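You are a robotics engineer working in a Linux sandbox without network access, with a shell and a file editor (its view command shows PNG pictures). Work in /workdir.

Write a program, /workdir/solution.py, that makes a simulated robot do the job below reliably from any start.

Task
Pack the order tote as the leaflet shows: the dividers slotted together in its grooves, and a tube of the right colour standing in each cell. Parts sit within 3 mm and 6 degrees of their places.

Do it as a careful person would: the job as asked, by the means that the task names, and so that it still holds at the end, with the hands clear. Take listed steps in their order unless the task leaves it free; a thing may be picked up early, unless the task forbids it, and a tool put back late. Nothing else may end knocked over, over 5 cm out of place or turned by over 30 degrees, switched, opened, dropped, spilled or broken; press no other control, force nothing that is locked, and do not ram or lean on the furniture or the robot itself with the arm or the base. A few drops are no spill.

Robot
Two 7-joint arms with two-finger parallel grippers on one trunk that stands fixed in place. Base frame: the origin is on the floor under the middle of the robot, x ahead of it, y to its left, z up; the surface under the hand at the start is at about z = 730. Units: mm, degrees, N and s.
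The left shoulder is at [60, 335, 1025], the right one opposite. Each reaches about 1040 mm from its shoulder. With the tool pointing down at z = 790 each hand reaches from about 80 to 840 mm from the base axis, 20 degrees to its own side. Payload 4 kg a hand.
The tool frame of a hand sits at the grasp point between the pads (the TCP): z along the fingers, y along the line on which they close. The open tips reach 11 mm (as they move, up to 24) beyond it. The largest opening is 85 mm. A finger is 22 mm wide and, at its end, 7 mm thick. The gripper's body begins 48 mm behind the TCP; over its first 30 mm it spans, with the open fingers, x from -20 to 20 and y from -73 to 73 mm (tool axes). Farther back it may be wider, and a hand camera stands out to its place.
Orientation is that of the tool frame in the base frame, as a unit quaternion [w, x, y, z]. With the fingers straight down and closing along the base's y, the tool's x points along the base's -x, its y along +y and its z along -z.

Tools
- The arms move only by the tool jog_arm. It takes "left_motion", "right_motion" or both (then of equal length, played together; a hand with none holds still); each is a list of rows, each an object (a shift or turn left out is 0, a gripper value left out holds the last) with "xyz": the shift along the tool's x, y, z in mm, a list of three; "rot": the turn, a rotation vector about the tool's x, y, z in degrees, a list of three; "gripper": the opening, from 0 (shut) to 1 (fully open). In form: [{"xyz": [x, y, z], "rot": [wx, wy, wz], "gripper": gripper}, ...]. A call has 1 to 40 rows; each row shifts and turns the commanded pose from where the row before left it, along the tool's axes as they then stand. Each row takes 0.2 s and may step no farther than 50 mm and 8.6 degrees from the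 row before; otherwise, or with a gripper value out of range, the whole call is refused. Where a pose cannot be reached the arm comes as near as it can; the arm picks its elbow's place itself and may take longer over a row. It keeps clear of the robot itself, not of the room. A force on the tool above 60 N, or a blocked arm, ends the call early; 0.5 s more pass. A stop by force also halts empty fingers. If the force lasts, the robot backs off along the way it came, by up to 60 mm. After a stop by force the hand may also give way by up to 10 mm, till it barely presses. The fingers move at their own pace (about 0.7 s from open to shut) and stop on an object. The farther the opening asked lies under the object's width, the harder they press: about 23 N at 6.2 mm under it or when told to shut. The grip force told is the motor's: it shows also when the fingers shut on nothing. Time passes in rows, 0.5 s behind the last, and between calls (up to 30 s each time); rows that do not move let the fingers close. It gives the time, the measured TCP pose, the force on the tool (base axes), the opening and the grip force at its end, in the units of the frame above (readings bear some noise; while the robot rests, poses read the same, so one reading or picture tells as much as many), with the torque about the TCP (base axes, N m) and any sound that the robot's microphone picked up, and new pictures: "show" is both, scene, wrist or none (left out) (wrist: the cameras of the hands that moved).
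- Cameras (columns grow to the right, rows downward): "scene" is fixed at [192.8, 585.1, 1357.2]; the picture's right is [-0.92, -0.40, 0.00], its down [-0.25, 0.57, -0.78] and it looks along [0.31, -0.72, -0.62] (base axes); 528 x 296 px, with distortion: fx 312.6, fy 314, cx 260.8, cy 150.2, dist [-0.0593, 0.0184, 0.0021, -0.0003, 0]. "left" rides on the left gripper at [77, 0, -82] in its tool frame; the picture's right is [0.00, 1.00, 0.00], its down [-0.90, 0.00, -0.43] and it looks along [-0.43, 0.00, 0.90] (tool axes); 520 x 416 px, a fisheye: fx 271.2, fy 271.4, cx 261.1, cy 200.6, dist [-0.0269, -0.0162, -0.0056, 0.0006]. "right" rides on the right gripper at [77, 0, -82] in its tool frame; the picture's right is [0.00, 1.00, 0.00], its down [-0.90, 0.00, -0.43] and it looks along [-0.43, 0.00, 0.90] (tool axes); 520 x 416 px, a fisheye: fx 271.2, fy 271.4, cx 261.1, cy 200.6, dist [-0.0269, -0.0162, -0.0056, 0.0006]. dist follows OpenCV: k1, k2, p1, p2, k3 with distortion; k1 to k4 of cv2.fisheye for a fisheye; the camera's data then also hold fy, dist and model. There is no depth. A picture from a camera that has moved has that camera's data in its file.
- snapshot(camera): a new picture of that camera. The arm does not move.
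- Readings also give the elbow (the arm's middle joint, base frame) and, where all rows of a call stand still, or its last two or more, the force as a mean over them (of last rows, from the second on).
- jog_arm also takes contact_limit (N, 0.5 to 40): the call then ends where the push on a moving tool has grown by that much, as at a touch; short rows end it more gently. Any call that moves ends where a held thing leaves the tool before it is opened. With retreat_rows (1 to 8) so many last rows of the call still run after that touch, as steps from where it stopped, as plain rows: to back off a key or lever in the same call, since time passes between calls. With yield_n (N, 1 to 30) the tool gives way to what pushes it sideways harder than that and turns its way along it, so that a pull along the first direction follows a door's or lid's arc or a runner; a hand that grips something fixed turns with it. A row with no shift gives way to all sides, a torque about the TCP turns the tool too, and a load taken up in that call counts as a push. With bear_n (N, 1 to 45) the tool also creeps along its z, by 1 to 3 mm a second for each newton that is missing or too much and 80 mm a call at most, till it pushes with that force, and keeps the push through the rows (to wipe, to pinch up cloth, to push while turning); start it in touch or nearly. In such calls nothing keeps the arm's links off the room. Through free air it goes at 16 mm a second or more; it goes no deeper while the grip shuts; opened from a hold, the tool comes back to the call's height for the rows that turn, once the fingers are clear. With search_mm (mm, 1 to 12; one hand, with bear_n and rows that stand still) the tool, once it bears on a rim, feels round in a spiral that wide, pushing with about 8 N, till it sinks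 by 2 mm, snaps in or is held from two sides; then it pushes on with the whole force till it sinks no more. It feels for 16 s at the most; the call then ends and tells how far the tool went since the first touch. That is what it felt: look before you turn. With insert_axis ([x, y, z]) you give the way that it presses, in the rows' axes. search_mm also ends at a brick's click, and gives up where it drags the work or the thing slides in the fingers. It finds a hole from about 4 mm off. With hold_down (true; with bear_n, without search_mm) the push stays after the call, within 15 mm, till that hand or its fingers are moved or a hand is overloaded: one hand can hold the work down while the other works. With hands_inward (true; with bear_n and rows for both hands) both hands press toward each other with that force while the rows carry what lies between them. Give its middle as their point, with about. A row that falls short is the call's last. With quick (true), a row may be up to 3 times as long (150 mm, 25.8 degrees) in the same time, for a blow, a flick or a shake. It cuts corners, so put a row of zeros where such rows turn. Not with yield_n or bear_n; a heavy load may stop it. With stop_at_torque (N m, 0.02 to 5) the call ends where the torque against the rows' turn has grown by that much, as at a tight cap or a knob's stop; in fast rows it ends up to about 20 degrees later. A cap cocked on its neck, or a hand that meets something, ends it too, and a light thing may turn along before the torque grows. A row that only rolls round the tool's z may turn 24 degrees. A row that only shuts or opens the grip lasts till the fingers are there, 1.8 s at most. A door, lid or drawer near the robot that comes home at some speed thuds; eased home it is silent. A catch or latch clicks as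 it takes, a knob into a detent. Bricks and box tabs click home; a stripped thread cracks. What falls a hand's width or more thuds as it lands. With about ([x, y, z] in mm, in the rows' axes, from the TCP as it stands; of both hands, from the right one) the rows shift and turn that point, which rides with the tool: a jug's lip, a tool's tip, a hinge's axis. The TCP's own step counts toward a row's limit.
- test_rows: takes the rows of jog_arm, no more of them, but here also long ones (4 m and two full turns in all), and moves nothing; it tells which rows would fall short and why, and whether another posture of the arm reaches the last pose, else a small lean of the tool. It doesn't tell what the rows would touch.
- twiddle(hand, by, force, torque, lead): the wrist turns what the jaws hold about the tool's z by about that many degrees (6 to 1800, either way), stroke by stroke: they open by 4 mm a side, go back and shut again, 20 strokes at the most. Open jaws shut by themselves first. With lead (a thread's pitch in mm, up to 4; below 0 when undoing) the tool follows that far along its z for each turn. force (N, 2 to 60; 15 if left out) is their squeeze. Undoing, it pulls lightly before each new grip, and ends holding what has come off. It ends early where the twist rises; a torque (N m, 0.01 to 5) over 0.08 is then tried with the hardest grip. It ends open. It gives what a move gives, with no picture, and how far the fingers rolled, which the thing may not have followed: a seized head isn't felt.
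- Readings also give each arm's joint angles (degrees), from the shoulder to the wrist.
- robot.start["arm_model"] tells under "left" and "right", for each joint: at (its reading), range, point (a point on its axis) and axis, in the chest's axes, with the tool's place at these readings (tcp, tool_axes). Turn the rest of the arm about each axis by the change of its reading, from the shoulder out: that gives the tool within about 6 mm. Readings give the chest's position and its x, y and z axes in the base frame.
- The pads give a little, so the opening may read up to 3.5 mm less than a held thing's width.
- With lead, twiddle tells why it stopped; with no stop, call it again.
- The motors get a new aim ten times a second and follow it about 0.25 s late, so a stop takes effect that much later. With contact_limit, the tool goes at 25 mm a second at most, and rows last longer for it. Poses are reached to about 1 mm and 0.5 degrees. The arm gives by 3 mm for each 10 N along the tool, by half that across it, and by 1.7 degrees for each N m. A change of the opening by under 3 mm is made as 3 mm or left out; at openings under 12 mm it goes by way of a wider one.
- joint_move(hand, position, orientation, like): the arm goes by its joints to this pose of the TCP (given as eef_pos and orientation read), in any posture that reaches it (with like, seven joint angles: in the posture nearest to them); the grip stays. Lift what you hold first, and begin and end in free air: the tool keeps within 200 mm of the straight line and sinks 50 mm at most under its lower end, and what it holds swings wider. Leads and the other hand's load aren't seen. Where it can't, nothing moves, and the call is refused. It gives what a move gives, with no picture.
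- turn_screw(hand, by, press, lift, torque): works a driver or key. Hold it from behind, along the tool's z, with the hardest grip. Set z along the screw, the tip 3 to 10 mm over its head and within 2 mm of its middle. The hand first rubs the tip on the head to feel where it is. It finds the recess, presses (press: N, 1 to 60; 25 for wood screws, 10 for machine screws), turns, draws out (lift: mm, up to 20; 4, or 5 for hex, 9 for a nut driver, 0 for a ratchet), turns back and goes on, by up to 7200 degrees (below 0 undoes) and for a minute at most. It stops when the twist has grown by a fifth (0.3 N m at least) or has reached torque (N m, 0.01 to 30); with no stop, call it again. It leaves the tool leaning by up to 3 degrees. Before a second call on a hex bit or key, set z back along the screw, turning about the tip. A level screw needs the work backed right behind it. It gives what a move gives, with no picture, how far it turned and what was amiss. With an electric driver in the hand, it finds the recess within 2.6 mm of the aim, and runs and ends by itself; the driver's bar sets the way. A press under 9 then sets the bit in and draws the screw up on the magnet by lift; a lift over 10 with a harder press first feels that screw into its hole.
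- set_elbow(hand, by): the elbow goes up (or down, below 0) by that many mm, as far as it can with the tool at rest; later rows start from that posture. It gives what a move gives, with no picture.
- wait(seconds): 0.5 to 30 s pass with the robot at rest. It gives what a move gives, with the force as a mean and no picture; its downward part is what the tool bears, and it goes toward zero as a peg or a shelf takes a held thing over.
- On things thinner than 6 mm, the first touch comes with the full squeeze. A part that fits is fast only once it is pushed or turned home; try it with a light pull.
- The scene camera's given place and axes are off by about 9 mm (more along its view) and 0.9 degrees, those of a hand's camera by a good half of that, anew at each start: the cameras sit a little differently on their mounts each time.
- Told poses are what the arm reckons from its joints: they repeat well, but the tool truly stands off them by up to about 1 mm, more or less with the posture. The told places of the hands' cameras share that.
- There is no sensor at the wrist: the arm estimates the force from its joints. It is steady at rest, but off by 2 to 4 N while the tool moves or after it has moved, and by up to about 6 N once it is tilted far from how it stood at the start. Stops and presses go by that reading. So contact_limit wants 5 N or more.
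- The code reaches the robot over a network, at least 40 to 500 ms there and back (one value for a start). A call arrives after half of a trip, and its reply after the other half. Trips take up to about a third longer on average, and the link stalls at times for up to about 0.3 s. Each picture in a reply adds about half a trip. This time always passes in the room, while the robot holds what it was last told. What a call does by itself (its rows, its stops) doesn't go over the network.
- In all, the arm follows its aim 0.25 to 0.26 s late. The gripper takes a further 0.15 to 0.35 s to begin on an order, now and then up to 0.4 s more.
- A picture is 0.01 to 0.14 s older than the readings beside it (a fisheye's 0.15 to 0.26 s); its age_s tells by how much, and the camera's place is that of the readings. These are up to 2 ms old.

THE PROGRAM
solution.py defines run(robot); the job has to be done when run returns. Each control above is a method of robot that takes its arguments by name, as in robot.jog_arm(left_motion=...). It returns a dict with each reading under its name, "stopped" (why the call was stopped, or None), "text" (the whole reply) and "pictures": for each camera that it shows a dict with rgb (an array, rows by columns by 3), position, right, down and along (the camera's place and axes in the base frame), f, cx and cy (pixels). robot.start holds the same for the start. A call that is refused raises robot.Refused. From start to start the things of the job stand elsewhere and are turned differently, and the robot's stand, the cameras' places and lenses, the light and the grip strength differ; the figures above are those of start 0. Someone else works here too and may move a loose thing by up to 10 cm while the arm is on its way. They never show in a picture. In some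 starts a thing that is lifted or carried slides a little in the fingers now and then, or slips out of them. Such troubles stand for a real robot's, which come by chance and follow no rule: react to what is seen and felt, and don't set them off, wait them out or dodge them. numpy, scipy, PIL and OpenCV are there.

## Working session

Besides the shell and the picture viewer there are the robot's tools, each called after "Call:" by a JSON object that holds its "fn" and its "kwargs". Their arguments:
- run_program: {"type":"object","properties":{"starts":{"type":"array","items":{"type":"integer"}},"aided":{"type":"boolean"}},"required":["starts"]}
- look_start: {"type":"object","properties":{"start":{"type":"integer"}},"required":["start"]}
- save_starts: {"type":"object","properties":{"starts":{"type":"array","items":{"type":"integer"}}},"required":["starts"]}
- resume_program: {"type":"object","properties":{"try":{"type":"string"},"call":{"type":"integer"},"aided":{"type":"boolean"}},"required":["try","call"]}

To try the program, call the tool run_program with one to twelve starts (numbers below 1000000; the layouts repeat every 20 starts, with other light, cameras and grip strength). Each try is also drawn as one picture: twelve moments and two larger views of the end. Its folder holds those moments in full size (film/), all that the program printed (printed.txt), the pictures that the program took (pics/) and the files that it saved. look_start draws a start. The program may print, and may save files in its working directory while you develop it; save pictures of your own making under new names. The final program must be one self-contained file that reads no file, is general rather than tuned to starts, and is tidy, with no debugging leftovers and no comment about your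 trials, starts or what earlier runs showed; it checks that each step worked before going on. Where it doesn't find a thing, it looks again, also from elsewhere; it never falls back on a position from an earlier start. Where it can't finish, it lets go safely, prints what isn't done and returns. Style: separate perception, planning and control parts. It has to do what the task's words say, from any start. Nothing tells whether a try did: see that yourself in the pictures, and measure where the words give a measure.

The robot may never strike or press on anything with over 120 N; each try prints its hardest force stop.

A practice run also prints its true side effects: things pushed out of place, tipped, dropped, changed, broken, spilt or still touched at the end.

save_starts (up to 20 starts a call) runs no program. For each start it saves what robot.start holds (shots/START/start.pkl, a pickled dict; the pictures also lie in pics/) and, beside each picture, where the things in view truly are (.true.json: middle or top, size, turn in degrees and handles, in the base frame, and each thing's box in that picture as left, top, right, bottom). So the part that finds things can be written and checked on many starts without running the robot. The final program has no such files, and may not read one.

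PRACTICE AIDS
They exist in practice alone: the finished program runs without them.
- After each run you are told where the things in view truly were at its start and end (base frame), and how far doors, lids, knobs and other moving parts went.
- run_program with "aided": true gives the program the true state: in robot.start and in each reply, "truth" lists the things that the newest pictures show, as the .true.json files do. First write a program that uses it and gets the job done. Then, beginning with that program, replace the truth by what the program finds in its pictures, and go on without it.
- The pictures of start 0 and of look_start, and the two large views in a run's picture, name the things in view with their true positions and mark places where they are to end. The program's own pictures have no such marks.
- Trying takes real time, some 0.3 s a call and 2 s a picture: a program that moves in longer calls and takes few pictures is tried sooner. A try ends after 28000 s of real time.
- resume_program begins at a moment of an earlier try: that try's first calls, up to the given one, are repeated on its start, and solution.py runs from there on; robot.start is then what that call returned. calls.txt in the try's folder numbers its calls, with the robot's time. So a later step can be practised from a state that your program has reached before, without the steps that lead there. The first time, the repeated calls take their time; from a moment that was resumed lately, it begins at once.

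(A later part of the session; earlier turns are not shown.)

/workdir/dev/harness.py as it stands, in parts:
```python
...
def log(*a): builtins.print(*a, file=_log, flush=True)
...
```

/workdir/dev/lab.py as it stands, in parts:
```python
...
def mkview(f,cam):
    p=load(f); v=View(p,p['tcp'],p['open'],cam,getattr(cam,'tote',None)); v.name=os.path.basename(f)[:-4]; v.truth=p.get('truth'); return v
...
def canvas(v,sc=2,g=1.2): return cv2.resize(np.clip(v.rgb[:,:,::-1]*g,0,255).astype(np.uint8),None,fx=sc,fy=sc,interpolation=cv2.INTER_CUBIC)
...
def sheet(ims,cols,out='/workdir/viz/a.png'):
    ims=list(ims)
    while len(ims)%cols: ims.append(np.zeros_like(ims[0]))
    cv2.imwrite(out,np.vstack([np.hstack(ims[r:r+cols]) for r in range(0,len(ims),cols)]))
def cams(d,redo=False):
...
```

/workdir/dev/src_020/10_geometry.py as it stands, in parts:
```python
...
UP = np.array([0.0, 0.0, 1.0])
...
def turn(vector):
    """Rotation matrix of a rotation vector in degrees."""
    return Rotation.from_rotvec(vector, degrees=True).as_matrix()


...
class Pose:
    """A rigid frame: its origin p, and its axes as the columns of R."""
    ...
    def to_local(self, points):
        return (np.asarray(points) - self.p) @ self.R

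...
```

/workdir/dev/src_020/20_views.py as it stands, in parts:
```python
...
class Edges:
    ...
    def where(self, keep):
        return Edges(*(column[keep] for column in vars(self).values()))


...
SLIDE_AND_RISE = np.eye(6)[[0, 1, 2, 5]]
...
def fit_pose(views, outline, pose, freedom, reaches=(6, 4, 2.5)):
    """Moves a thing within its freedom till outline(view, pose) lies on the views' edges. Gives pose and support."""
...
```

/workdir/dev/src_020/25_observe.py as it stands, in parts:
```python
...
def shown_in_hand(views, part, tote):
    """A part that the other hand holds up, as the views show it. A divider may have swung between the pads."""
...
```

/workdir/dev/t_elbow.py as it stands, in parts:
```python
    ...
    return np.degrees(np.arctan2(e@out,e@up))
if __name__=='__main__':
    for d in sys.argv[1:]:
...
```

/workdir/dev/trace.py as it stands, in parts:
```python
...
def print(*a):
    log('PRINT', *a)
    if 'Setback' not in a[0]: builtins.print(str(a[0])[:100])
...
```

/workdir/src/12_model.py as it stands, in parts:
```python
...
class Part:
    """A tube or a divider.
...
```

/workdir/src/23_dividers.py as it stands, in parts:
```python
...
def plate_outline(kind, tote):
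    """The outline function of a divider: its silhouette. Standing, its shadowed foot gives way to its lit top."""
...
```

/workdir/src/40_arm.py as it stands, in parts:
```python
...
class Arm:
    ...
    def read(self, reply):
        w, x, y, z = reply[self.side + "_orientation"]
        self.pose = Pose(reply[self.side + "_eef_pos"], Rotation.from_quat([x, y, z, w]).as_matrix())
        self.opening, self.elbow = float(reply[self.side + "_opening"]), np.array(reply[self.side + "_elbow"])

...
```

View /workdir/runs/026_start510/film.png

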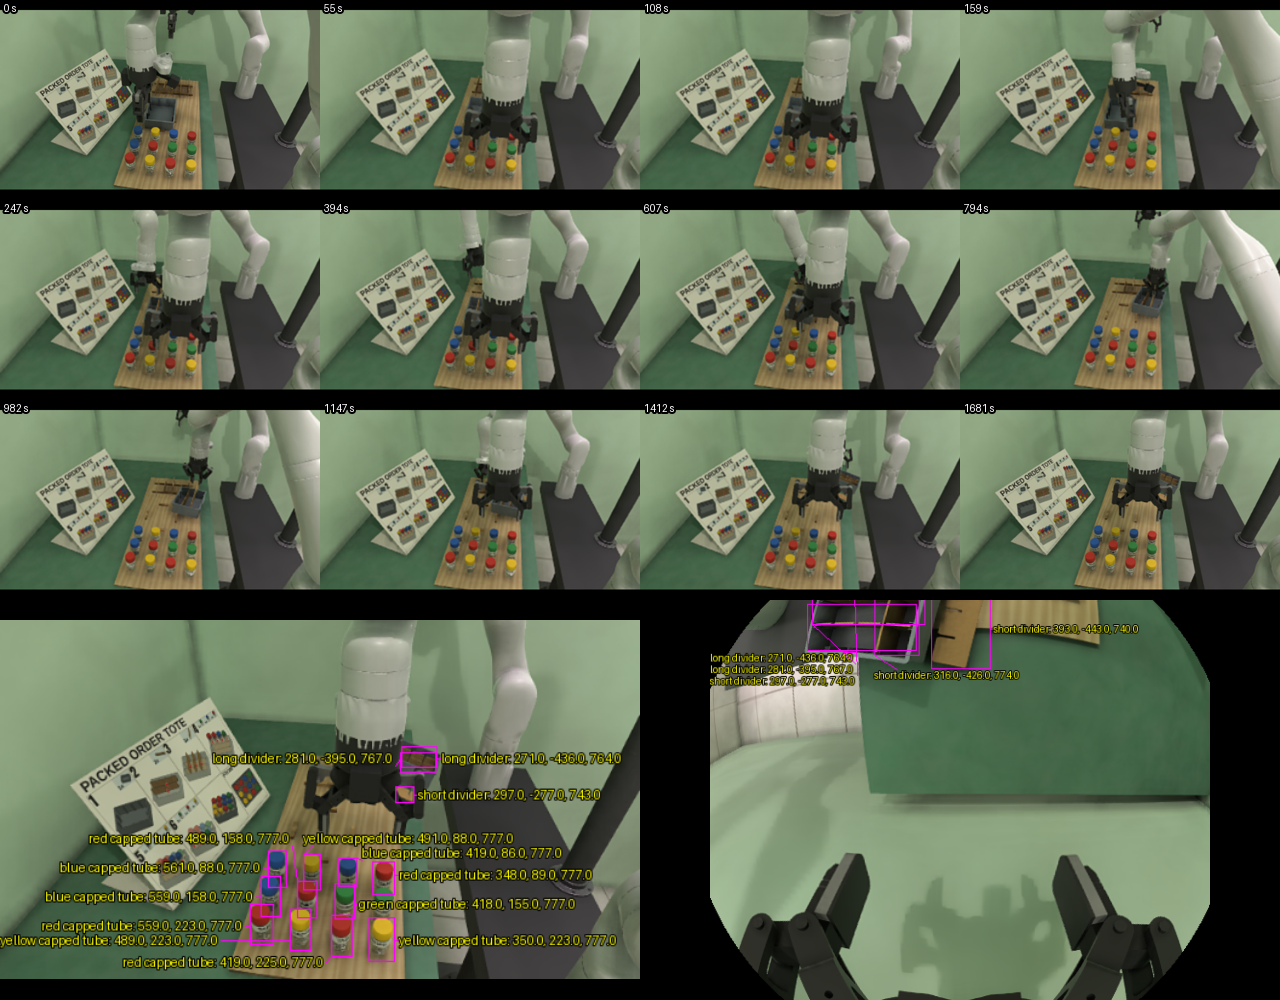

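```bash
cd /workdir && cat dev/harness.py; n=$(grep -n "HO \[" runs/026_start513/log.txt | head -1 | cut -d: -f1); tail -n +$n runs/026_start513/log.txt | head -90 | cut -c1-210
```

```text
# ======================= dev harness =======================
import pickle, builtins, time, traceback
np.set_printoptions(suppress=True, precision=1, linewidth=200)
_log = open('log.txt', 'w')
def log(*a): builtins.print(*a, file=_log, flush=True)
class Spy:
    def __init__(s, robot):
        s.robot = robot; s.start = robot.start; s.Refused = robot.Refused; s.n = 0; s.tag = ''; s.truth = robot.start.get('truth') or []; s.last = robot.start
    def __getattr__(s, name):
        def call(**k):
            r = getattr(s.robot, name)(**k); s.n += 1
            if name == 'test_rows':
                log('  #%d test_rows' % s.n, r['text'][:300].replace('\n', ' | ')); return r
            s.last = r; s.truth = r.get('truth') or s.truth
            side = k.get('hand') or ('left' if 'left_motion' in k else 'right')
            q = r[side + '_orientation']; yl = yaw_and_lean(Rotation.from_quat([*q[1:], q[0]]).as_matrix())
            log('  #%d %s%s t%.0f' % (s.n, side[0], '' if name == 'jog_arm' else ' ' + name, r['t']), np.array(r[side + '_eef_pos']), 'y%.0f' % yl[0], yl[1].round() if np.abs(yl[1]).max() > 1 else '',
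                'o%.1f' % r[side + '_opening'], 'F', np.array(r[side + '_ft_force']).round(), 'J', np.array(r[side + '_joint angles']).round().astype(int), 'E', np.array(r[side + '_elbow']).round().astype(int), 'PIC ' + s.tag if r.get('pictures') else '', ('STOP ' + r['stopped'][10:90]) if r['stopped'] else '')
            for cam, pic in (r.get('pictures') or {}).items():
                d = dict(pic); d.update(side=cam, tag=s.tag, truth=r.get('truth'))
                if cam != 'scene': d.update(tcp=np.array(r[cam + '_eef_pos']), open=r[cam + '_opening'])
                pickle.dump(d, open('v%03d_%s%s.pkl' % (s.n, cam[0], '_' + s.tag if s.tag else ''), 'wb'))
            return r
        return call
PLAN -1 long[ 505.5 -226.9  752.5] z[1.0, -0.01, 0.0] x[0.01, 1.0, 0.0] m0.88 -> long [-21.   0.  -2.] open 59 grip [-79.  13. -24.] HO [420.   25.2 960. ]
  #196 r t471 [ 533.5 -299.   887.7] y-163 [19. 10. -0.] o59.2 F [ 0.  0. -2.] J [ -3  40   7  84 -23  72  37] E [ 329 -351 1348]  
  #197 r t474 [ 514.6 -302.9  878.8] y125 [20.  3. -0.] o59.2 F [-0.  0. -1.] J [  6  36  24  96 -36  65 -20] E [ 307 -310 1365]  
  #198 r t476 [ 504.5 -305.1  850.3] y89 [20. -0.  0.] o59.2 F [-0. -0.  0.] J [ 10  37  31 104 -45  59 -45] E [ 312 -291 1360] PIC pick 
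REFIT pick long[ 505.5 -226.9  752.5] z[1.0, -0.01, 0.0] x[0.01, 1.0, 0.0] m0.88 => [ 0.3 -0.7  0. ] m0.86
  #199 r t477 [ 505.6 -305.8  850.4] y90 [20. -0.  0.] o59.2 F [-0.  0. -0.] J [ 10  37  31 104 -45  59 -45] E [ 313 -291 1359]  
  #200 r t478 [ 504.9 -305.9  810.3] y90 [20. -0.  0.] o59.2 F [-0.  1. -1.] J [  8  41  29 105 -48  55 -40] E [ 337 -296 1340]  
  #201 r t481 [ 505.4 -305.4  760.6] y90 [20. -0.  0.] o59.2 F [0. 1. 0.] J [  6  47  25 106 -53  50 -35] E [ 367 -303 1312]  
  #202 r t483 [ 505.4 -306.4  762.6] y90 [20. -0.  0.] o48.0 F [-1. -1.  6.] J [  6  46  25 106 -53  50 -35] E [ 365 -303 1313]  
  #203 r t487 [ 505.  -306.2  815. ] y90 [20. -0.  0.] o48.0 F [-0.  0. -2.] J [  8  40  28 105 -48  55 -41] E [ 333 -297 1343]  
  #204 r set_elbow t488 [ 505.  -306.2  814.7] y90 [20. -0.  0.] o48.0 F [ 0.  1. -1.] J [  5  40  23 105 -44  53 -44] E [ 329 -314 1348]  
  #205 r t490 [ 500.8 -222.3  858.7] y116 [40. -0.  0.] o48.0 F [-0. -1. -1.] J [ -7  39   8 105 -53  61 -14] E [ 325 -366 1350]  
  #206 r t492 [ 494.4 -111.2  901.4] y150 [67.  0. -0.] o48.0 F [1. 0. 0.] J [-16  48 -11 108 -68  66  32] E [ 359 -422 1306]  
  #207 r t495 [489.4 -13.4 937. ] y-180 [90.  0. -0.] o48.0 F [ 0. -1.  0.] J [-17  63 -26 108 -80  69  76] E [ 418 -443 1216]  
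  #208 l t497 [ 420.7  214.6 1042.5] y132  o85.2 F [2. 2. 0.] J [22 10  6 96  0 74 31] E [ 133  306 1438]  
  #209 l t498 [ 433.4   61.3 1050.7] y160  o85.2 F [ 1.  1. -0.] J [ 44  22  13  79  -4  81 -11] E [ 175  225 1416] PIC hand_over 
  #210 l t500 [ 405.5  -13.3 1050.2] y160  o85.2 F [ 0.  2. -1.] J [ 52  25  11  74  -4  82 -22] E [ 175  194 1406] PIC hand_over 
  #211 l t501 [ 423.3   21.9 1052.3] y160  o25.7 F [ 2. -0. -0.] J [ 47  23  11  76  -4  81 -16] E [ 177  212 1412]  
  #212 l t503 [423.2  22.  999.1] y160  o25.7 F [ 1.  1. -1.] J [ 47  25  10  84  -5  72 -16] E [ 185  204 1406]  
  #213 l t505 [423.8  22.1 967.5] y160  o25.7 F [1. 1. 0.] J [ 48  26  12  87  -6  67 -15] E [ 190  193 1401]  
  #214 l t506 [423.6  21.9 967.4] y160  o3.1 F [1. 0. 0.] J [ 48  26  12  87  -6  67 -15] E [ 190  193 1401]  
  #215 r t508 [489.4 -13.7 937.4] y-180 [90.  0. -0.] o68.8 F [ 0. -1.  0.] J [-17  63 -26 108 -80  69  76] E [ 417 -443 1217]  
  #216 r t509 [489.3 -99.  937.4] y-180 [90.  0. -0.] o68.8 F [ 0. -1.  0.] J [-24  62 -21 106 -71  77  72] E [ 395 -488 1224]  
  #217 r set_elbow t511 [489.2 -98.6 937.4] y-180 [90.  0. -0.] o68.8 F [ 1. -1.  0.] J [-13  59  -4 107 -78  90  76] E [ 411 -418 1240]  
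  #218 r t513 [ 474.9 -146.2  952.2] y-146 [62.  0. -0.] o68.8 F [ 0. -0. -0.] J [ -9  37   4 110 -66  75  91] E [ 307 -375 1362]  
  #219 r t516 [ 460.6 -193.8  965.9] y-113 [33.  0. -0.] o68.8 F [-1.  1. -1.] J [  1  21   7 106 -40  63  96] E [ 212 -334 1417]  
  #220 r t518 [ 446.5 -241.3  981. ] y-79 [ 4. -0.  0.] o68.8 F [-2.  1. -2.] J [ 15  15   6 102  -6  63  95] E [ 168 -307 1431]  
  #221 r t521 [ 400.  -395.9 1029.2] y-90  o68.8 F [-1.  0. -1.] J [  1   6  14 103  -2  71 104] E [ 109 -334 1443]  
  #222 l t523 [420.7  24.  893.2] y113  o2.8 F [2. 2. 0.] J [40 31  0 94  0 55 26] E [ 231  195 1385]  
  #223 l t524 [419.   25.6 856.4] y90  o2.8 F [ 2.  1. -0.] J [36 34 -7 97  5 49 46] E [ 256  197 1373] PIC seat 
  #224 l t526 [419.1  25.6 856.6] y89  o2.8 F [2. 1. 0.] J [36 34 -7 97  5 49 46] E [ 256  197 1373]  
  #225 l t528 [418.9  22.7 819.5] y89  o2.8 F [2. 1. 2.] J [36 38 -7 99  6 43 45] E [ 272  182 1357]  STOP  row 10 (left hand): the force on the tool changed by as much as was asked; the 
  #226 l t530 [418.6  22.9 856.9] y89  o2.8 F [ 1.  1. -0.] J [36 34 -7 97  6 49 46] E [ 256  196 1372]  
  #227 l t531 [418.7  22.9 857. ] y89  o2.8 F [ 1.  1. -0.] J [36 34 -7 97  6 49 46] E [ 256  196 1372]  
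  #228 l t532 [419.   25.7 856.9] y90  o2.8 F [ 1.  0. -1.] J [35 34 -7 97  6 49 45] E [ 256  197 1373]  
  #229 l t533 [419.   25.6 856.9] y90  o2.8 F [ 1.  0. -1.] J [35 34 -7 97  6 49 45] E [ 256  197 1373]  
  #230 l t535 [419.3  25.4 820.1] y90  o2.8 F [1. 1. 2.] J [36 38 -7 99  6 44 45] E [ 272  184 1357]  STOP  row 9 (left hand): the force on the tool changed by as much as was asked; the c
  #231 l t537 [419.1  26.3 856.8] y90  o2.8 F [ 3.  1. -0.] J [35 34 -8 97  6 49 45] E [ 256  199 1373]  
  #232 l t538 [418.8  23.1 856.9] y90  o2.8 F [0. 1. 1.] J [35 34 -8 97  6 49 45] E [ 257  197 1372]  
  #233 l t540 [419.3  23.4 819.9] y90  o2.8 F [2. 1. 1.] J [36 38 -7 99  7 44 44] E [ 273  184 1357]  STOP  row 10 (left hand): the force on the tool changed by as much as was asked; the 
  #234 l t542 [418.9  23.3 856.7] y90  o2.8 F [ 0.  0. -1.] J [35 34 -8 97  6 49 45] E [ 258  198 1372]  
  #235 l t543 [419.5  28.  856.7] y90  o2.8 F [1. 1. 0.] J [34 34 -8 98  6 49 45] E [ 258  201 1373]  
  #236 l t545 [419.4  27.9 820.4] y90  o2.8 F [1. 2. 2.] J [35 38 -8 99  7 44 44] E [ 273  186 1358]  STOP  row 10 (left hand): the force on the tool changed by as much as was asked; the 
  #237 l t546 [419.2  28.2 857.1] y90  o2.8 F [ 2.  0. -0.] J [34 34 -9 98  6 48 45] E [ 258  202 1374]  
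  #238 l t547 [417.4  25.9 856.7] y90  o2.8 F [2. 2. 0.] J [35 34 -9 98  6 48 44] E [ 257  201 1373]  
  #239 l t550 [417.1  25.1 820.1] y90  o2.8 F [1. 1. 1.] J [ 35  38  -8 100   7  43  44] E [ 274  187 1358]  STOP  row 9 (left hand): the force on the tool changed by as much as was asked; the c
  #240 l t551 [417.1  25.5 857. ] y90  o2.8 F [ 2.  1. -1.] J [34 34 -9 98  7 49 44] E [ 258  201 1373]  
  #241 l t552 [421.   26.2 856.6] y90  o2.8 F [ 1.  1. -1.] J [34 34 -9 97  7 49 44] E [ 260  202 1372]  
  #242 l t555 [421.   25.7 820.5] y90  o2.8 F [1. 2. 1.] J [34 38 -9 99  8 44 44] E [ 276  189 1357]  STOP  row 9 (left hand): the force on the tool changed by as much as was asked; the c
  #243 l t556 [421.5  26.4 856.7] y90  o2.8 F [1. 1. 0.] J [34 35 -9 97  7 49 44] E [ 261  203 1372]  
  #244 l t557 [419.2  20.7 856.2] y90  o2.8 F [ 2.  1. -1.] J [34 35 -9 97  7 49 44] E [ 260  199 1371]  
  #245 l t559 [419.5  21.2 819.6] y90  o2.8 F [ 1.  0. -0.] J [35 38 -9 99  8 44 43] E [ 277  187 1356]  STOP  row 9 (left hand): the force on the tool changed by as much as was asked; the c
  #246 l t560 [419.3  20.6 857.9] y90  o2.8 F [ 1.  2. -1.] J [ 34  35 -10  96   7  49  43] E [ 260  201 1371]  
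  #247 l t562 [419.   31.2 857.2] y90  o2.8 F [ 2. -0. -1.] J [ 33  34 -10  98   8  48  44] E [ 260  207 1374]  
  #248 l t564 [419.4  30.5 821. ] y90  o2.8 F [2. 1. 1.] J [ 34  38  -9 100   9  43  43] E [ 276  192 1359]  STOP  row 10 (left hand): the force on the tool changed by as much as was asked; the 
  #249 l t565 [418.9  30.7 856.5] y90  o2.8 F [ 1.  1. -2.] J [ 33  34 -10  98   8  49  44] E [ 261  207 1373]  
PRINT Setback: a long divider does not go into its place.
  #250 l t568 [312.5 -62.9 852.4] y90  o2.8 F [ 0.  1. -0.] J [ 50  35 -11  98   8  48  26] E [ 217  151 1372] PIC seat 
  #251 l t570 [313.6 -62.8 853.1] y90  o2.8 F [1. 2. 2.] J [ 50  35 -11  98   8  48  26] E [ 218  151 1372]  
  #252 l t572 [313.4 -62.2 835.9] y90  o2.8 F [2. 2. 1.] J [ 50  36 -11  99   9  46  26] E [ 224  143 1365]  STOP  row 6 (left hand): the force on the tool changed by as much as was asked; the c
  #253 l t573 [313.6 -63.1 852.8] y90  o2.8 F [ 2.  1. -1.] J [ 50  35 -11  98   8  48  26] E [ 218  152 1371]  
  #254 l t575 [313.8 -62.6 852.8] y90  o2.8 F [ 1.  1. -1.] J [ 50  35 -11  98   9  48  26] E [ 219  152 1371]  
  #255 l t576 [314.1 -62.4 836. ] y90  o2.8 F [1. 3. 1.] J [ 50  36 -11  99   9  46  26] E [ 224  144 1364]  STOP  row 6 (left hand): the force on the tool changed by as much as was asked; the c
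  #256 l t578 [314.1 -63.2 853.1] y90  o2.8 F [ 0.  2. -0.] J [ 50  35 -11  98   9  48  26] E [ 219  152 1371]  
  #257 l t580 [313.3 -65.2 853.3] y90  o2.8 F [ 2.  1. -0.] J [ 50  35 -11  98   9  48  26] E [ 219  151 1371]  
  #258 l t581 [313.4 -64.3 835.9] y90  o2.8 F [1. 2. 2.] J [ 50  36 -11  99   9  46  25] E [ 225  143 1364]  STOP  row 6 (left hand): the force on the tool changed by as much as was asked; the c
  #259 l t582 [314.  -65.3 852.8] y90  o2.8 F [ 1.  2. -2.] J [ 50  35 -12  98   9  48  26] E [ 220  151 1370]  
  #260 l t584 [313.4 -60.5 853. ] y90  o2.8 F [3. 1. 0.] J [ 49  35 -12  98   9  48  26] E [ 220  154 1372]  
  #261 l t586 [314.1 -61.  835.3] y90  o2.8 F [1. 1. 0.] J [ 49  36 -12  99  10  45  25] E [ 226  146 1365]  STOP  row 6 (left hand): the force on the tool changed by as much as was asked; the c
  #262 l t587 [314.  -60.1 853.5] y90  o2.8 F [ 1.  2. -2.] J [ 49  34 -12  98   9  48  26] E [ 220  155 1372]  
  #263 l t589 [311.8 -63.  853.2] y90  o2.8 F [2. 0. 0.] J [ 49  35 -12  98   9  48  25] E [ 220  153 1372]  
  #264 l t591 [312.2 -63.1 833. ] y90  o2.8 F [1. 1. 0.] J [ 50  37 -12  99  10  45  25] E [ 226  144 1363]  STOP  row 6 (left hand): the force on the tool changed by as much as was asked; the c
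  #265 l t592 [312.  -63.4 854.1] y90  o2.8 F [ 2.  1. -0.] J [ 49  35 -12  98   9  48  25] E [ 220  154 1372]  
  #266 l t594 [316.1 -62.3 853.4] y90  o2.8 F [2. 1. 1.] J [ 49  35 -12  98   9  48  25] E [ 222  154 1371]  
  #267 l t596 [316.2 -63.3 831.4] y90  o2.8 F [ 1.  1. -1.] J [ 49  37 -12  99  10  45  25] E [ 230  143 1362]  STOP  row 7 (left hand): the force on the tool changed by as much as was asked; the c
  #268 l t597 [316.2 -63.4 853.5] y90  o2.8 F [ 1.  1. -1.] J [ 48  35 -12  98  10  48  25] E [ 223  154 1371]  
  #269 l t599 [313.5 -68.1 852.9] y90  o2.8 F [1. 2. 1.] J [ 49  35 -13  97  10  49  25] E [ 222  151 1369]  
  #270 l t601 [313.6 -67.7 830.5] y90  o2.8 F [2. 1. 1.] J [ 49  37 -12  98  10  45  24] E [ 230  140 1360]  STOP  row 7 (left hand): the force on the tool changed by as much as was asked; the c
  #271 l t602 [313.4 -68.  852.5] y90  o2.8 F [ 2.  1. -1.] J [ 49  35 -13  97  10  49  24] E [ 223  151 1369]  
  #272 l t604 [313.7 -57.1 852.6] y90  o2.8 F [1. 0. 1.] J [ 48  34 -13  99  10  48  25] E [ 223  158 1373]  
  #273 l t606 [314.4 -58.6 828.9] y90  o2.8 F [1. 1. 1.] J [ 48  37 -12 100  11  44  24] E [ 231  146 1362]  STOP  row 7 (left hand): the force on the tool changed by as much as was asked; the c
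  #274 l t607 [314.3 -57.6 852.8] y90  o2.8 F [-0.  1. -1.] J [ 48  34 -13  99  10  48  25] E [ 223  158 1372]  
  #275 l t609 [314.1 -60.  828.7] y90  o2.8 F [2. 1. 1.] J [ 48  37 -13 100  11  44  24] E [ 231  145 1362]  STOP  row 7 (left hand): the force on the tool changed by as much as was asked; the c
  #276 l t611 [314.1 -60.  828.7] y90  o16.7 F [2. 0. 0.] J [ 48  37 -13 100  11  44  24] E [ 231  145 1362]  
  #277 l t612 [314.2 -59.8 913.7] y90  o16.7 F [ 2.  0. -0.] J [ 47  30 -15  94   9  58  26] E [ 205  183 1391]  
PRINT Setback: a long divider does not go into its place.
INSPECT [440.  26. 793.]
  #278 l t614 [368.   61.3 913.8] y128 [-15.   5.   0.] o85.2 F [ 1.  0. -2.] J [ 19  22 -13 110 -15  47  31] E [ 207  285 1417]  
  #279 l t616 [398.5 129.4 914. ] y150 [-23.   9.   0.] o85.2 F [-0.  0. -1.] J [  4  24 -10 110 -26  53  34] E [ 228  325 1411] PIC inspect 
  #280 l t619 [375.  131.3 910.8] y115 [-13.  -3.   0.] o85.2 F [ 2.  2. -1.] J [ 12  15 -15 120 -10  37  47] E [ 164  314 1432]  
```

```bash
cd /workdir && cat src/40_arm.py; cat dev/lab.py | head -60
```

```text
# ----------------------------------------------------------------------------------------------
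# Control: one arm
# ----------------------------------------------------------------------------------------------


class Arm:
    """Moves one hand through poses in the base frame and keeps its latest readings."""

    ROWS_PER_CALL = 10
    ELBOW_PLAY = 75.0
    STILL = {"xyz": [0, 0, 0]}
    REST_POSTURE = [0, 20, 0, 90, 0, 70, 90]

    def __init__(self, robot, sign, scene):
        self.robot, self.sign, self.scene = robot, sign, scene
        self.side = "left" if sign > 0 else "right"
        self.camera = HandCamera()
        self.other = None
        self.load = None        # the part in the fingers, in the tool frame
        self.read(robot.start)
        self.aim = self.pose    # the commanded pose, from which rows count

    def read(self, reply):
        w, x, y, z = reply[self.side + "_orientation"]
        self.pose = Pose(reply[self.side + "_eef_pos"], Rotation.from_quat([x, y, z, w]).as_matrix())
        self.opening, self.elbow = float(reply[self.side + "_opening"]), np.array(reply[self.side + "_elbow"])

    def carried(self):
        """The load, in the base frame."""
        return self.load.at(self.pose @ self.load.pose)

    def _call(self, control, **arguments):
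        """Makes a call and gives its reply. Raises if it is refused, a load is lost or the arm is stopped unasked."""
        try:
            reply = getattr(self.robot, control)(**arguments)
        except self.robot.Refused as refusal:
            raise Setback("the robot refused: %s" % refusal) from refusal
        stop = reply["stopped"] or ""
        for arm in (self, self.other):
            arm.read(reply)
            told = "left the tool" in stop and arm.other.side + " hand" not in stop
            if arm.load and (told or arm.opening < 1.2):
                arm.load, stop = None, "a %s slipped out of the %s hand" % (name_of(arm.load), arm.side)
        if stop and "as much as was asked" not in stop:
            self.aim = self.pose
            raise Setback(stop)
        return reply

    def _rows(self, path, step):
        rows, last = [], self.aim
        for goal in path:
            for pose in glide(self.sign, last, goal, step):
                rows.append({"xyz": last.to_local(pose.p).tolist(), "rot": turn_vector(last.R.T @ pose.R).tolist()})
                last = pose
            rows.append(self.STILL)
        self.aim = last
        return rows

    def _jog(self, rows, show="none", **options):
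        return self._call("jog_arm", **{self.side + "_motion": rows}, show=show, **options)

    def _travel(self, rows, show):
        """Plays rows a few at a time. On a longer way the elbow is kept up, lest it swing out into the room."""
        for batch in np.array_split(rows, math.ceil(len(rows) / self.ROWS_PER_CALL)):
            if len(batch) > 5 and elbow_stray(self.sign, self.pose, self.elbow) > self.ELBOW_PLAY:
                self._call("set_elbow", hand=self.side, by=300)
            rows = rows[len(batch):]
            reply = self._jog(list(batch), show="none" if rows else show)
        return reply

    def move(self, *path, opening=None, look=False):
        """Goes through free air by these poses. With look, gives a view from the last one."""
        goal = path[-1] if path else self.aim
        for _ in range(3):
            rows = self._rows(path or [goal], 40.0) + [self.STILL] * look
            if opening is not None:
                rows[0] = dict(rows[0], gripper=opening / FULL_OPENING)
            reply = self._travel(rows, "wrist" if look else "none")
            distance, angle = self.pose.gap_to(goal)
            if distance < 3 and angle < 1.5:
                break
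            self._jog([self.STILL] * 2)
            self.aim, path = self.pose, [goal]
        else:
            raise Setback("the %s hand cannot reach %s" % (self.side, goal.p.round()))
        if not look:
            return None
        self.aim = self.pose
        return View(reply["pictures"][self.side], self.pose.p, self.opening, self.camera, self.scene.tote)

    def feel(self, *path, force):
        """Goes slowly by these poses. True if the tool met that much force on the way, and stopped there."""
        start, end = (self.aim, *path)[-2:]
        touched = bool(self._jog(self._rows(path, 5.0), contact_limit=force)["stopped"])
        if touched:
            way = unit(end.p - start.p)
            self.aim = Pose(start.p + way * ((self.pose.p - start.p) @ way), end.R)
        return touched

    def set_fingers(self, opening):
        self.load = None
        self._jog([{"gripper": opening / FULL_OPENING}])

    def shut(self):
        """Shuts the fingers, also if that pulls the part out of the other hand."""
        try:
            self.set_fingers(0.0)
        except Setback:
            self.set_fingers(0.0)

    def swing_to(self, pose):
        """Goes by the joints, high above the work, into the rest posture or one near it."""
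        x, y, z, w = Rotation.from_matrix(pose.R).as_quat()
        self._call("joint_move", hand=self.side, position=pose.p.tolist(), orientation=[w, x, y, z],
                   like=self.REST_POSTURE)
        self.aim = self.pose


import glob,pickle,sys,time,os,re
sys.path.insert(0,"/workdir/dev")
exec(''.join(open(f).read() for f in sorted(glob.glob('/workdir/src/*.py'))))
np.set_printoptions(suppress=True,precision=2,linewidth=200)
S9=[1,2,3,5,8,9,11,13,16,17,18,19]
def load(f): return pickle.load(open(f,'rb'))
def mkview(f,cam):
    p=load(f); v=View(p,p['tcp'],p['open'],cam,getattr(cam,'tote',None)); v.name=os.path.basename(f)[:-4]; v.truth=p.get('truth'); return v
def views(d,pat,cam): return [mkview(f,cam) for f in sorted(glob.glob(f'/workdir/runs/{d}/v*_{pat}.pkl'))]
def canvas(v,sc=2,g=1.2): return cv2.resize(np.clip(v.rgb[:,:,::-1]*g,0,255).astype(np.uint8),None,fx=sc,fy=sc,interpolation=cv2.INTER_CUBIC)
def dots(im,uv,c,sc=2,r=1):
    for u in np.reshape(uv,(-1,2)): cv2.circle(im,tuple((np.clip((u+.5)*sc-.5,-9999,9999)*16).round().astype(int).tolist()),r*16,c,-1,cv2.LINE_AA,4)
def sheet(ims,cols,out='/workdir/viz/a.png'):
    ims=list(ims)
    while len(ims)%cols: ims.append(np.zeros_like(ims[0]))
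    cv2.imwrite(out,np.vstack([np.hstack(ims[r:r+cols]) for r in range(0,len(ims),cols)]))
def cams(d,redo=False):
    f=f'/workdir/runs/{d}/cal.pk'
    if redo or not os.path.exists(f):
        out={}; T=None
        for side in 'rl':
            c=HandCamera(); vs=views(d,side+'_cal*',c)+views(d,side+'_over',c)[:1]+views(d,side+'_leaf',c)+views(d,side+'_first',c)
            if not vs: continue
            T=T or search_tote(vs[0],np.r_[vs[0].pose.p[:2],793.],200,[-4,0,4])[0]
            t=calibrate(c,vs,T); out[side]=(c.mount.p,c.mount.R,c.gain,t.p,t.R)
        pickle.dump(out,open(f,'wb'))
    r={}
    for side,(p,R,g,tp,tR) in load(f).items():
        c=HandCamera(); c.mount=Pose(p,R); c.gain=g; c.tote=Pose(tp,tR); r[side]=c
    return r
def inspections(d):
    """(point, side, views, truth) for each inspect of a run"""
    C=cams(d); out=[]; cur=None
    for l in open(f'/workdir/runs/{d}/log.txt'):
        if l.startswith('INSPECT'): cur=(np.array(l[l.index('[')+1:l.index(']')].split(),float),[]); 
        m=re.match(r'\s+#(\d+) ([lr]) .*PIC inspect',l)
        if m and cur: cur[1].append('/workdir/runs/%s/v%03d_%s_inspect.pkl'%(d,int(m[1]),m[2]))
        if l.startswith('SCENE') and cur and cur[1]: out.append((cur[0],os.path.basename(cur[1][0]).split('_')[1],cur[1])); cur=None
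    for p,side,fs in out: yield p,C[side],fs
```

```bash
cd /workdir && rm -f viz/a.png && cat > /tmp/v.py <<'E'
exec(open('/workdir/dev/lab.py').read())
d='026_start513'; C=cams(d); ims=[]
for n in (198,209,210,223):
    f=glob.glob(f'/workdir/runs/{d}/v{n:03d}_*.pkl')[0]; side=os.path.basename(f).split('_')[1]
    v=mkview(f,C[side]); ims.append(canvas(v,1.3)); print(n,[(t['name'],np.round(t['centre'],1),t.get('tilt'),t.get('yaw')) for t in v.truth if 'long' in t['name']])
sheet(ims,2)
E
python3 /tmp/v.py
```

```text
198 [('long divider', array([ 505., -226.,  752.]), 90, 90.0), ('long divider', array([461.,  26., 767.]), 0, -90.0)]
209 [('long divider', array([418.,  23., 937.]), 0, 160.0), ('long divider', array([461.,  26., 767.]), 0, -90.0)]
210 [('long divider', array([418.,  23., 937.]), 0, 160.0), ('long divider', array([461.,  26., 767.]), 0, -90.0)]
223 [('long divider', array([419.,  32., 826.]), 0, 90.0), ('long divider', array([461.,  26., 767.]), 0, -90.0)]
```

View /workdir/viz/a.png

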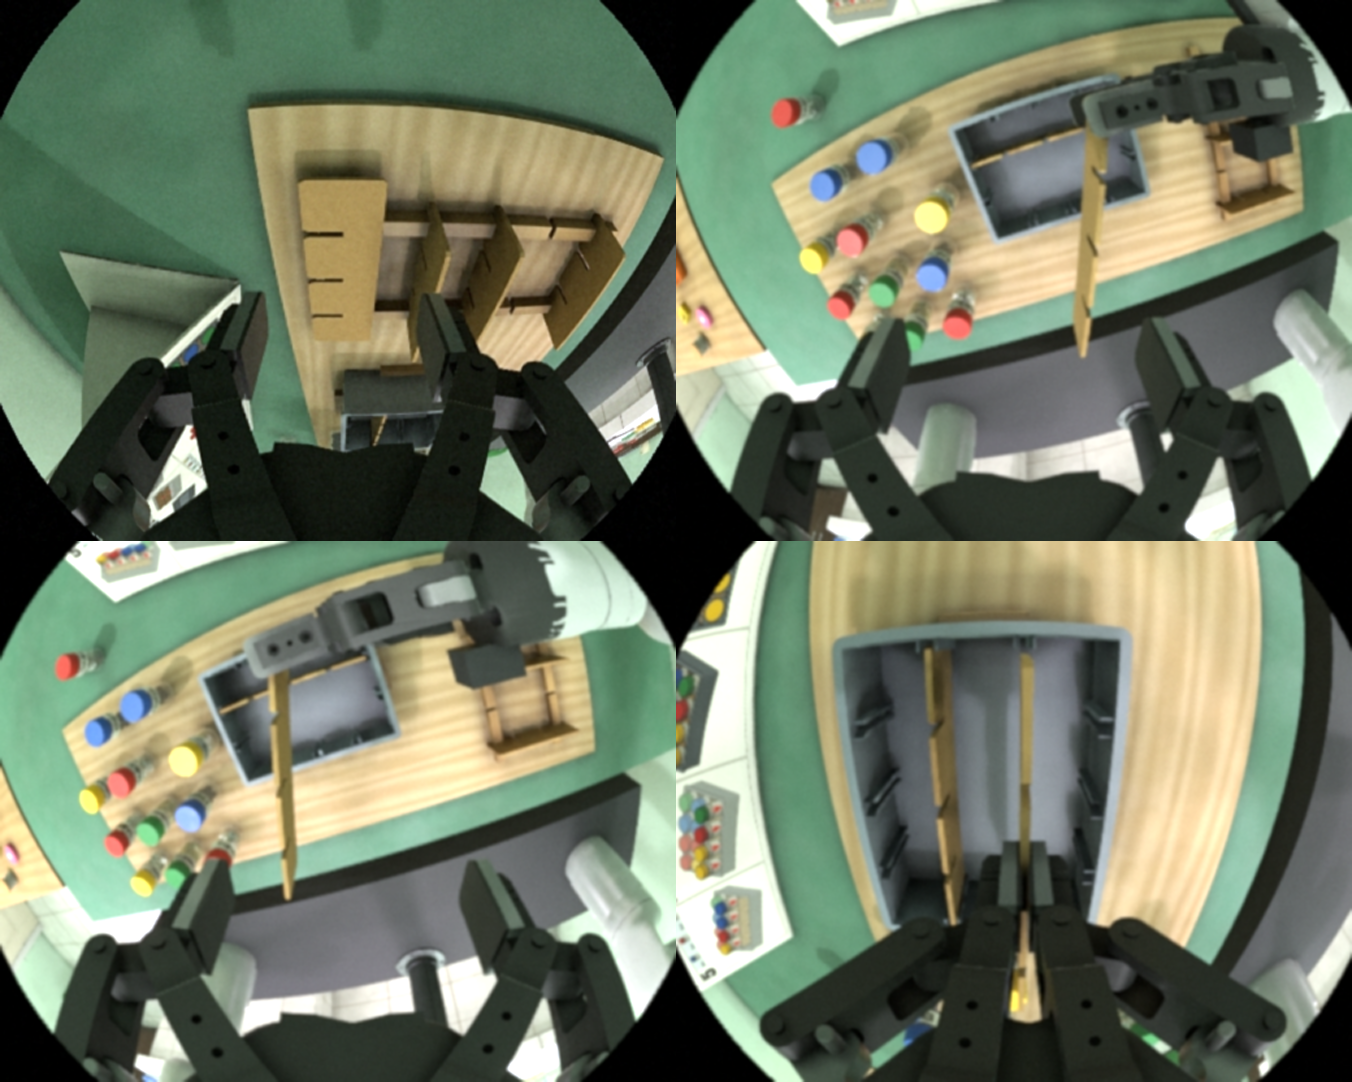

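```bash
cd /workdir && sed -n 60,222p src/20_views.py; for d in runs/0{1[5-9],2[0-6]}_*; do n=$(grep -cE "^PLAN.*(long|short).* HO " $d/log.txt); [ $n -gt 0 ] && echo -n "$(basename $d):$n "; done
```

```text
        self.tool = Pose(tcp, u @ vt @ CAMERA.R.T)
        self.camera, self.opening, self.tote = camera, opening, tote
        self.focal = np.array([picture["f"], picture.get("fy", picture["f"])])
        self.centre = np.array([picture["cx"], picture["cy"]])
        self.lens = np.r_[np.asarray(picture["dist"], float)[3::-1], 1.0]
        self.raw = cv2.GaussianBlur(np.asarray(picture["rgb"], np.float32), (0, 0), 0.7)
        self.refresh()

    def refresh(self):
        """Takes over the camera's present calibration."""
        self.pose = self.tool @ self.camera.mount
        self.rgb = self.raw * self.camera.gain
        rims = [self.tote.to_world(np.array([[1, 1, 0], [1, -1, 0], [-1, -1, 0], [-1, 1, 0]]) * [*TOTE_OUTER, 0]
                                   * 0.97)] if self.tote else []
        self.caps, self.card = cap_colours(self.rgb), card_colour(self.rgb, self.silhouette(rims))
        lit = ndimage.binary_fill_holes(cv2.blur(self.raw.max(2), (5, 5)) > 9)
        v, u = np.indices(lit.shape)
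        clear = (lit & (np.hypot(u - self.centre[0], v - self.centre[1]) < 272)).astype(np.uint8)
        for prism in hand_prisms(self.opening):
            corners = self.project(self.tool.to_world(prism_corners(*prism)))
            cv2.fillConvexPoly(clear, cv2.convexHull(corners.astype(np.int32)), 0)
        margin = 31 if self.camera.mount is CAMERA else 9
        self.clear = cv2.erode(clear, np.ones((margin, margin), np.uint8)).astype(np.float32)
        self.clear[:3] = self.clear[-3:] = self.clear[:, :3] = self.clear[:, -3:] = 0

    def project(self, points, pose=None):
        q = (pose or self.pose).to_local(points)
        radius = np.hypot(q[..., 0], q[..., 1]) + 1e-9
        angle = np.minimum(np.arctan2(radius, q[..., 2]), 1.25)
        scale = angle * np.polyval(self.lens, angle ** 2) / radius
        return q[..., :2] * scale[..., None] * self.focal + self.centre

    def silhouette(self, polygons):
        """An image that is 1 where the view shows one of these flat polygons."""
        image = np.zeros(self.raw.shape[:2], np.uint8)
        for corners in polygons:
            border = np.vstack(np.linspace(corners, np.roll(corners, -1, 0), 8, endpoint=False, axis=1))
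            cv2.fillPoly(image, [self.project(border).round().astype(np.int32)], 1)
        return image

    def rays(self, pixels):
        q = (np.asarray(pixels, float) - self.centre) / self.focal
        radius = np.linalg.norm(q, axis=-1, keepdims=True) + 1e-9
        angle = radius
        for _ in range(8):
            angle = radius / np.polyval(self.lens, angle ** 2)
        return np.concatenate([q * np.sin(angle) / radius, np.cos(angle)], -1) @ self.pose.R.T

    def on_plane(self, pixels, point, normal=UP):
        rays = self.rays(pixels)
        return self.pose.p + rays * ((point - self.pose.p) @ normal / (rays @ normal))[..., None]

    def sees(self, points):
        return sample(self.clear, self.project(points)) > 0.99


def sample(image, pixels):
    """The image's values at any array of pixel places; zero outside of it."""
    flat = np.asarray(pixels, np.float32).reshape(-1, 2)
    padded = np.zeros((-(-max(len(flat), 1) // 4096) * 4096, 2), np.float32)
    padded[:len(flat)] = flat
    values = cv2.remap(image, padded.reshape(-1, 4096, 2), None, cv2.INTER_LINEAR)
    return values.reshape(len(padded), -1)[:len(flat)].reshape(np.shape(pixels)[:-1] + image.shape[2:])


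@dataclass
class Edges:
    """Points on a thing's edges in its own frame. The colour mix should rise toward one side."""

    points: np.ndarray
    tangents: np.ndarray
    toward: np.ndarray
    mix: np.ndarray

    @staticmethod
    def line(start, end, toward, mix, spacing=5.0):
        start, end = np.asarray(start, float), np.asarray(end, float)
        count = max(2, int(np.linalg.norm(end - start) / spacing) + 1)
        return Edges(np.linspace(start, end, count), *(np.tile(v, (count, 1)) for v in
                                                        (unit(end - start), np.asarray(toward, float), mix)))

    @staticmethod
    def join(parts):
        return Edges(*(np.vstack(column) for column in zip(*(vars(part).values() for part in parts))))

    def where(self, keep):
        return Edges(*(column[keep] for column in vars(self).values()))


@dataclass
class Match:
    """Where a view shows a thing's edge points: pixels on the edges, their normals, and how many were sought."""

    view: View
    points: np.ndarray
    pixels: np.ndarray
    normals: np.ndarray
    sought: int

    def misfit(self, pose, camera_pose=None):
        return ((self.view.project(pose.to_world(self.points), camera_pose) - self.pixels) * self.normals).sum(1)

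    def agreeing(self, pose):
        """How many edge points bear out a pose, allowing for the little that the arm stands off its reading."""
        errors = self.misfit(pose)
        weighted = self.normals.T / (1 + (errors / 1.5) ** 2)
        shift = np.linalg.solve(weighted @ self.normals + np.eye(2), weighted @ errors)
        return np.count_nonzero(np.abs(errors - self.normals @ np.clip(shift, -1.2, 1.2)) < 1.0)


def match_edges(view, pose, edges, reach, least=0.035):
    """Looks across each edge point, up to reach pixels, for the colour step that it should make."""
    edges = edges.where(view.sees(pose.to_world(edges.points)))
    pixels = view.project(pose.to_world(edges.points))
    along = unit(view.project(pose.to_world(edges.points + 0.3 * edges.tangents)) - pixels)
    normals = along[:, ::-1] * [-1.0, 1.0]
    side = ((view.project(pose.to_world(edges.points + 0.3 * edges.toward)) - pixels) * normals).sum(1)
    normals *= np.where(side < 0, -1.0, 1.0)[:, None]
    offsets = np.arange(-reach - 1.5, reach + 1.51, 0.5)
    spots = (pixels[:, None, None] + offsets[:, None, None] * normals[:, None, None]
             + np.arange(-2.0, 2.1)[:, None] * along[:, None, None])
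    colours = sample(view.rgb, spots).mean(2)
    profile = (colours * edges.mix[:, None]).sum(2) / (colours.mean((1, 2))[:, None] + 10)
    profile += 0.2 * sample(view.card, spots).mean(2) * ~edges.mix.any(1, keepdims=True)
    step, offsets = profile[:, 4:] - profile[:, :-4], offsets[2:-2]
    peaks = (step[:, 1:-1] >= step[:, :-2]) & (step[:, 1:-1] > step[:, 2:])
    merit = np.where(peaks, step[:, 1:-1] * (1 - 0.5 * (offsets[1:-1] / reach) ** 2), 0)
    best, rows = merit.argmax(1) + 1, np.arange(len(pixels))
    before, top, after = (step[rows, best + k] for k in (-1, 0, 1))
    shift = offsets[best] + 0.25 * (before - after) / np.minimum(before - 2 * top + after, -1e-9)
    found = merit[rows, best - 1] > least
    return Match(view, edges.points[found], (pixels + shift[:, None] * normals)[found], normals[found], len(pixels))


SHIFT = np.eye(6)[[0, 1]]
SLIDE = np.eye(6)[[0, 1, 5]]
SHIFT_AND_RISE = np.eye(6)[[0, 1, 2]]
SLIDE_AND_RISE = np.eye(6)[[0, 1, 2, 5]]
ANY_MOVE = np.eye(6)


def support(matches, pose):
    """The share of the edge points in sight that bear out a pose."""
    return sum(match.agreeing(pose) for match in matches) / max(sum(match.sought for match in matches), 12)


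def fit_pose(views, outline, pose, freedom, reaches=(6, 4, 2.5)):
    """Moves a thing within its freedom till outline(view, pose) lies on the views' edges. Gives pose and support."""
    for reach in reaches:
        matches = [match_edges(view, pose, outline(view, pose), reach) for view in views]

        def misfit(at):
            return np.concatenate([match.misfit(at) for match in matches])

        for scale in (reach / 2, reach / 3, reach / 4):
            errors = misfit(pose)
            slopes = np.column_stack([(misfit(nudged(pose, 0.05 * move)) - errors) / 0.05 for move in freedom])
            weighted = slopes.T / (1 + (errors / scale) ** 2)
            change = np.linalg.solve(weighted @ slopes + 0.3 * np.eye(len(freedom)), -weighted @ errors)
            pose = nudged(pose, change @ freedom)
    return pose, support(matches, pose)


016_start405:1 016_start411:1 016_start413:8 016_start418:10 017_start402:6 017_start407:5 017_start416:4 020_start403:3 020_start409:2 020_start410:1 020_start413:3 020_start414:2 020_start418:2 022_start410:9 023_start511:1 023_start516:1 024_start510:6 024_start511:3 025_start511:1 025_start516:1 025_start518:4 026_start510:1 026_start511:1 026_start513:1 026_start516:2 
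```

```bash
cd /workdir && cat > dev/t_ho.py <<'E'
exec(open('/workdir/dev/lab.py').read())
def handovers():
    for D in sorted(glob.glob('/workdir/runs/02[0-9]_*')+glob.glob('/workdir/runs/03[0-9]_*')):
        d=os.path.basename(D); last={}; cur=[]; plan=None
        if not os.path.exists(D+'/cal.pk'): continue
        for l in open(D+'/log.txt'):
            if l.startswith('PLAN'): plan=l; cur=[]
            m=re.match(r'\s+#(\d+) ([lr]) .*?\[([^]]*)\]',l)
            if not m: continue
            last[m[2]]=np.array(m[3].split(),float)
            if 'PIC hand_over' in l:
                cur.append(D+'/v%03d_%s_hand_over.pkl'%(int(m[1]),m[2]))
                if len(cur)==2 and re.match(r'PLAN -?1 (long|short)',plan): yield d,m[2],list(cur),last['l' if m[2]=='r' else 'r'],plan
rng=np.random.default_rng(0)
def new(views,part,tote,holder):
    base=plate_outline(part.kind,tote); x0=part.pose.to_local(holder)[0]
    def outline(view,pose):
        e=base(view,pose); return e.where(np.abs(e.points[:,0]-x0)>25)
    freedom = np.vstack([SLIDE_AND_RISE, np.r_[0, 0, 0, part.pose.R[:, 0]]])
    pose, merit = fit_pose(views, outline, part.pose, freedom, (14, 9, 6, 4, 2.5))
    return Part(part.kind,pose,merit)
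if __name__=='__main__':
  for d,side,fs,holder,plan in handovers():
    C=cams(d)[side]; vs=[mkview(f,C) for f in fs]; kind=plan.split()[2][:5].strip('[')
    t=[t for t in vs[0].truth or [] if kind in t['name'] and t['centre'][2]>860]
    if not t: continue
    t=t[0]; place=np.array(plan[plan.index('HO [')+4:].split(']')[0].split(),float)
    if t['tilt']>8: print(d,'tilt',t['tilt']); continue
    R=turn(round(t['yaw']/20)*20*UP); p=Part(kind,Pose(place,R)); c=np.array(t['centre'])
    o=shown_in_hand(vs,p,C.tote) if 'old' in sys.argv else p; n=new(vs,p,C.tote,holder)
    print(d,kind,'hold x %.0f'%p.pose.to_local(holder)[0],'plan',((p.middle-c)@R).round(1),'old',((o.middle-c)@R).round(1),'new',((n.middle-c)@R).round(1),'m%.2f'%n.merit)
E
python3 dev/t_ho.py old
```

```text
020_start403 tilt 31
020_start403 short hold x -54 plan [-0.9  6.3  0. ] old [0.5 0.8 3.9] new [0.4 1.  3.3] m0.68
020_start403 short hold x 61 plan [-0.8 -0.7  0. ] old [2.5 0.7 1.2] new [5.3 0.3 0.2] m0.56
020_start409 long hold x -56 plan [ 0.  -2.9 -1. ] old [-0.6 -0.9  1.8] new [-0.6 -1.   1.9] m0.89
020_start409 short hold x -45 plan [-2.1 -2.9 -1. ] old [1.  0.  1.5] new [0.8 0.3 0.3] m0.51
020_start410 long hold x 74 plan [ 1.1 -5.6 -2. ] old [ 5.9  0.1 -2.1] new [ 5.9  0.1 -1.7] m0.70
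020_start413 long hold x 75 plan [-0.5  1.5  2. ] old [0.4 0.1 1.1] new [0.6 0.2 0.8] m0.73
020_start413 short hold x 54 plan [-1.   7.6  0. ] old [ 3.9  0.2 -0.7] new [ 3.9  0.2 -0.7] m0.67
020_start413 short hold x 47 plan [-2.  -0.8  0. ] old [-0.3 -0.2 -0.5] new [ 4.4 -0.7 -0.4] m0.72
020_start414 long hold x -57 plan [ 1.9 -3.5  2. ] old [ 0.6 -0.3  0.6] new [-5.6 -0.  -0.2] m0.70
020_start414 short hold x 26 plan [-1.1  2.8  0. ] old [-1.1  2.8  0. ] new [-3.7 -0.7  3. ] m0.37
020_start418 long hold x -74 plan [ 1.  -5.9 -1. ] old [-2.  -1.   1.2] new [-2.  -1.1  1.5] m0.53
020_start418 short hold x -55 plan [ 1.  -6.9 -1. ] old [-6.   0.7 -1.2] new [-5.9  0.7 -1. ] m0.60
023_start511 long hold x 79 plan [ 0.3 -1.2  1. ] old [ 0.3  0.9 -0.9] new [ 0.3  0.8 -0.9] m0.67
023_start516 long hold x -78 plan [-1.2  2.5  1. ] old [ 0.1 -0.2  0.4] new [-0.2 -0.2  0.3] m0.76
024_start510 long hold x -80 plan [-1.3  2.3 -1. ] old [-5.6 -1.6 -2.2] new [-5.6 -1.6 -2.2] m0.69
024_start510 long hold x 78 plan [3.1 3.1 1. ] old [ 0.9  0.4 -1.1] new [ 1.   0.4 -1.4] m0.60
024_start510 short hold x 61 plan [ 0.8 -2.3 -1. ] old [-9.5  0.4  1.3] new [2.8 0.1 0.2] m0.68
024_start510 short hold x 47 plan [1.  2.5 1. ] old [-2.8  0.7  0.7] new [-2.3  0.4  0.3] m0.64
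024_start511 long hold x 38 plan [ 0.2 -2.4  1. ] old [ 0.2 -1.4  0.3] new [ 0.2 -1.2 -0.7] m0.63
024_start511 long hold x -55 plan [-3.2  0.1  0. ] old [ 0.7 -0.5 -1. ] new [ 0.7 -0.4 -1.1] m0.60
025_start511 long hold x -79 plan [-1. -2.  2.] old [-1.  -0.2 -1.2] new [-1.  -0.2 -1.5] m0.49
025_start516 long hold x 78 plan [ 1.2 -2.7 -1. ] old [ 0.8  0.4 -0.9] new [ 0.9  0.4 -1. ] m0.77
025_start518 long hold x -64 plan [-2. -6.  0.] old [-9.8 -0.6 -0.4] new [-2.2 -0.5 -0.7] m0.58
025_start518 short hold x -46 plan [ 1.  -2.7 -1. ] old [  6.5  -1.7 -10.2] new [1.6 0.8 4.7] m0.71
026_start510 long hold x 78 plan [ 2.2 -2.8 -1. ] old [ 3.  -0.4 -4. ] new [ 3.2 -0.4 -3.9] m0.69
026_start511 long hold x -78 plan [ 0.  -2.3  0. ] old [ 0.7 -1.  -1.5] new [ 0.7 -1.  -1.4] m0.51
026_start513 long hold x -78 plan [-1.1 -2.8 -1. ] old [-6.  -0.9  2.4] new [-6.  -0.9  2.4] m0.61
026_start516 long hold x 78 plan [ 1.3 -2.2 -1. ] old [0.6 0.4 1. ] new [0.7 0.4 0.8] m0.72
026_start516 short hold x -46 plan [-1.   1.4 -2. ] old [0.4 0.5 2.4] new [1.1 1.5 4.3] m0.41
```

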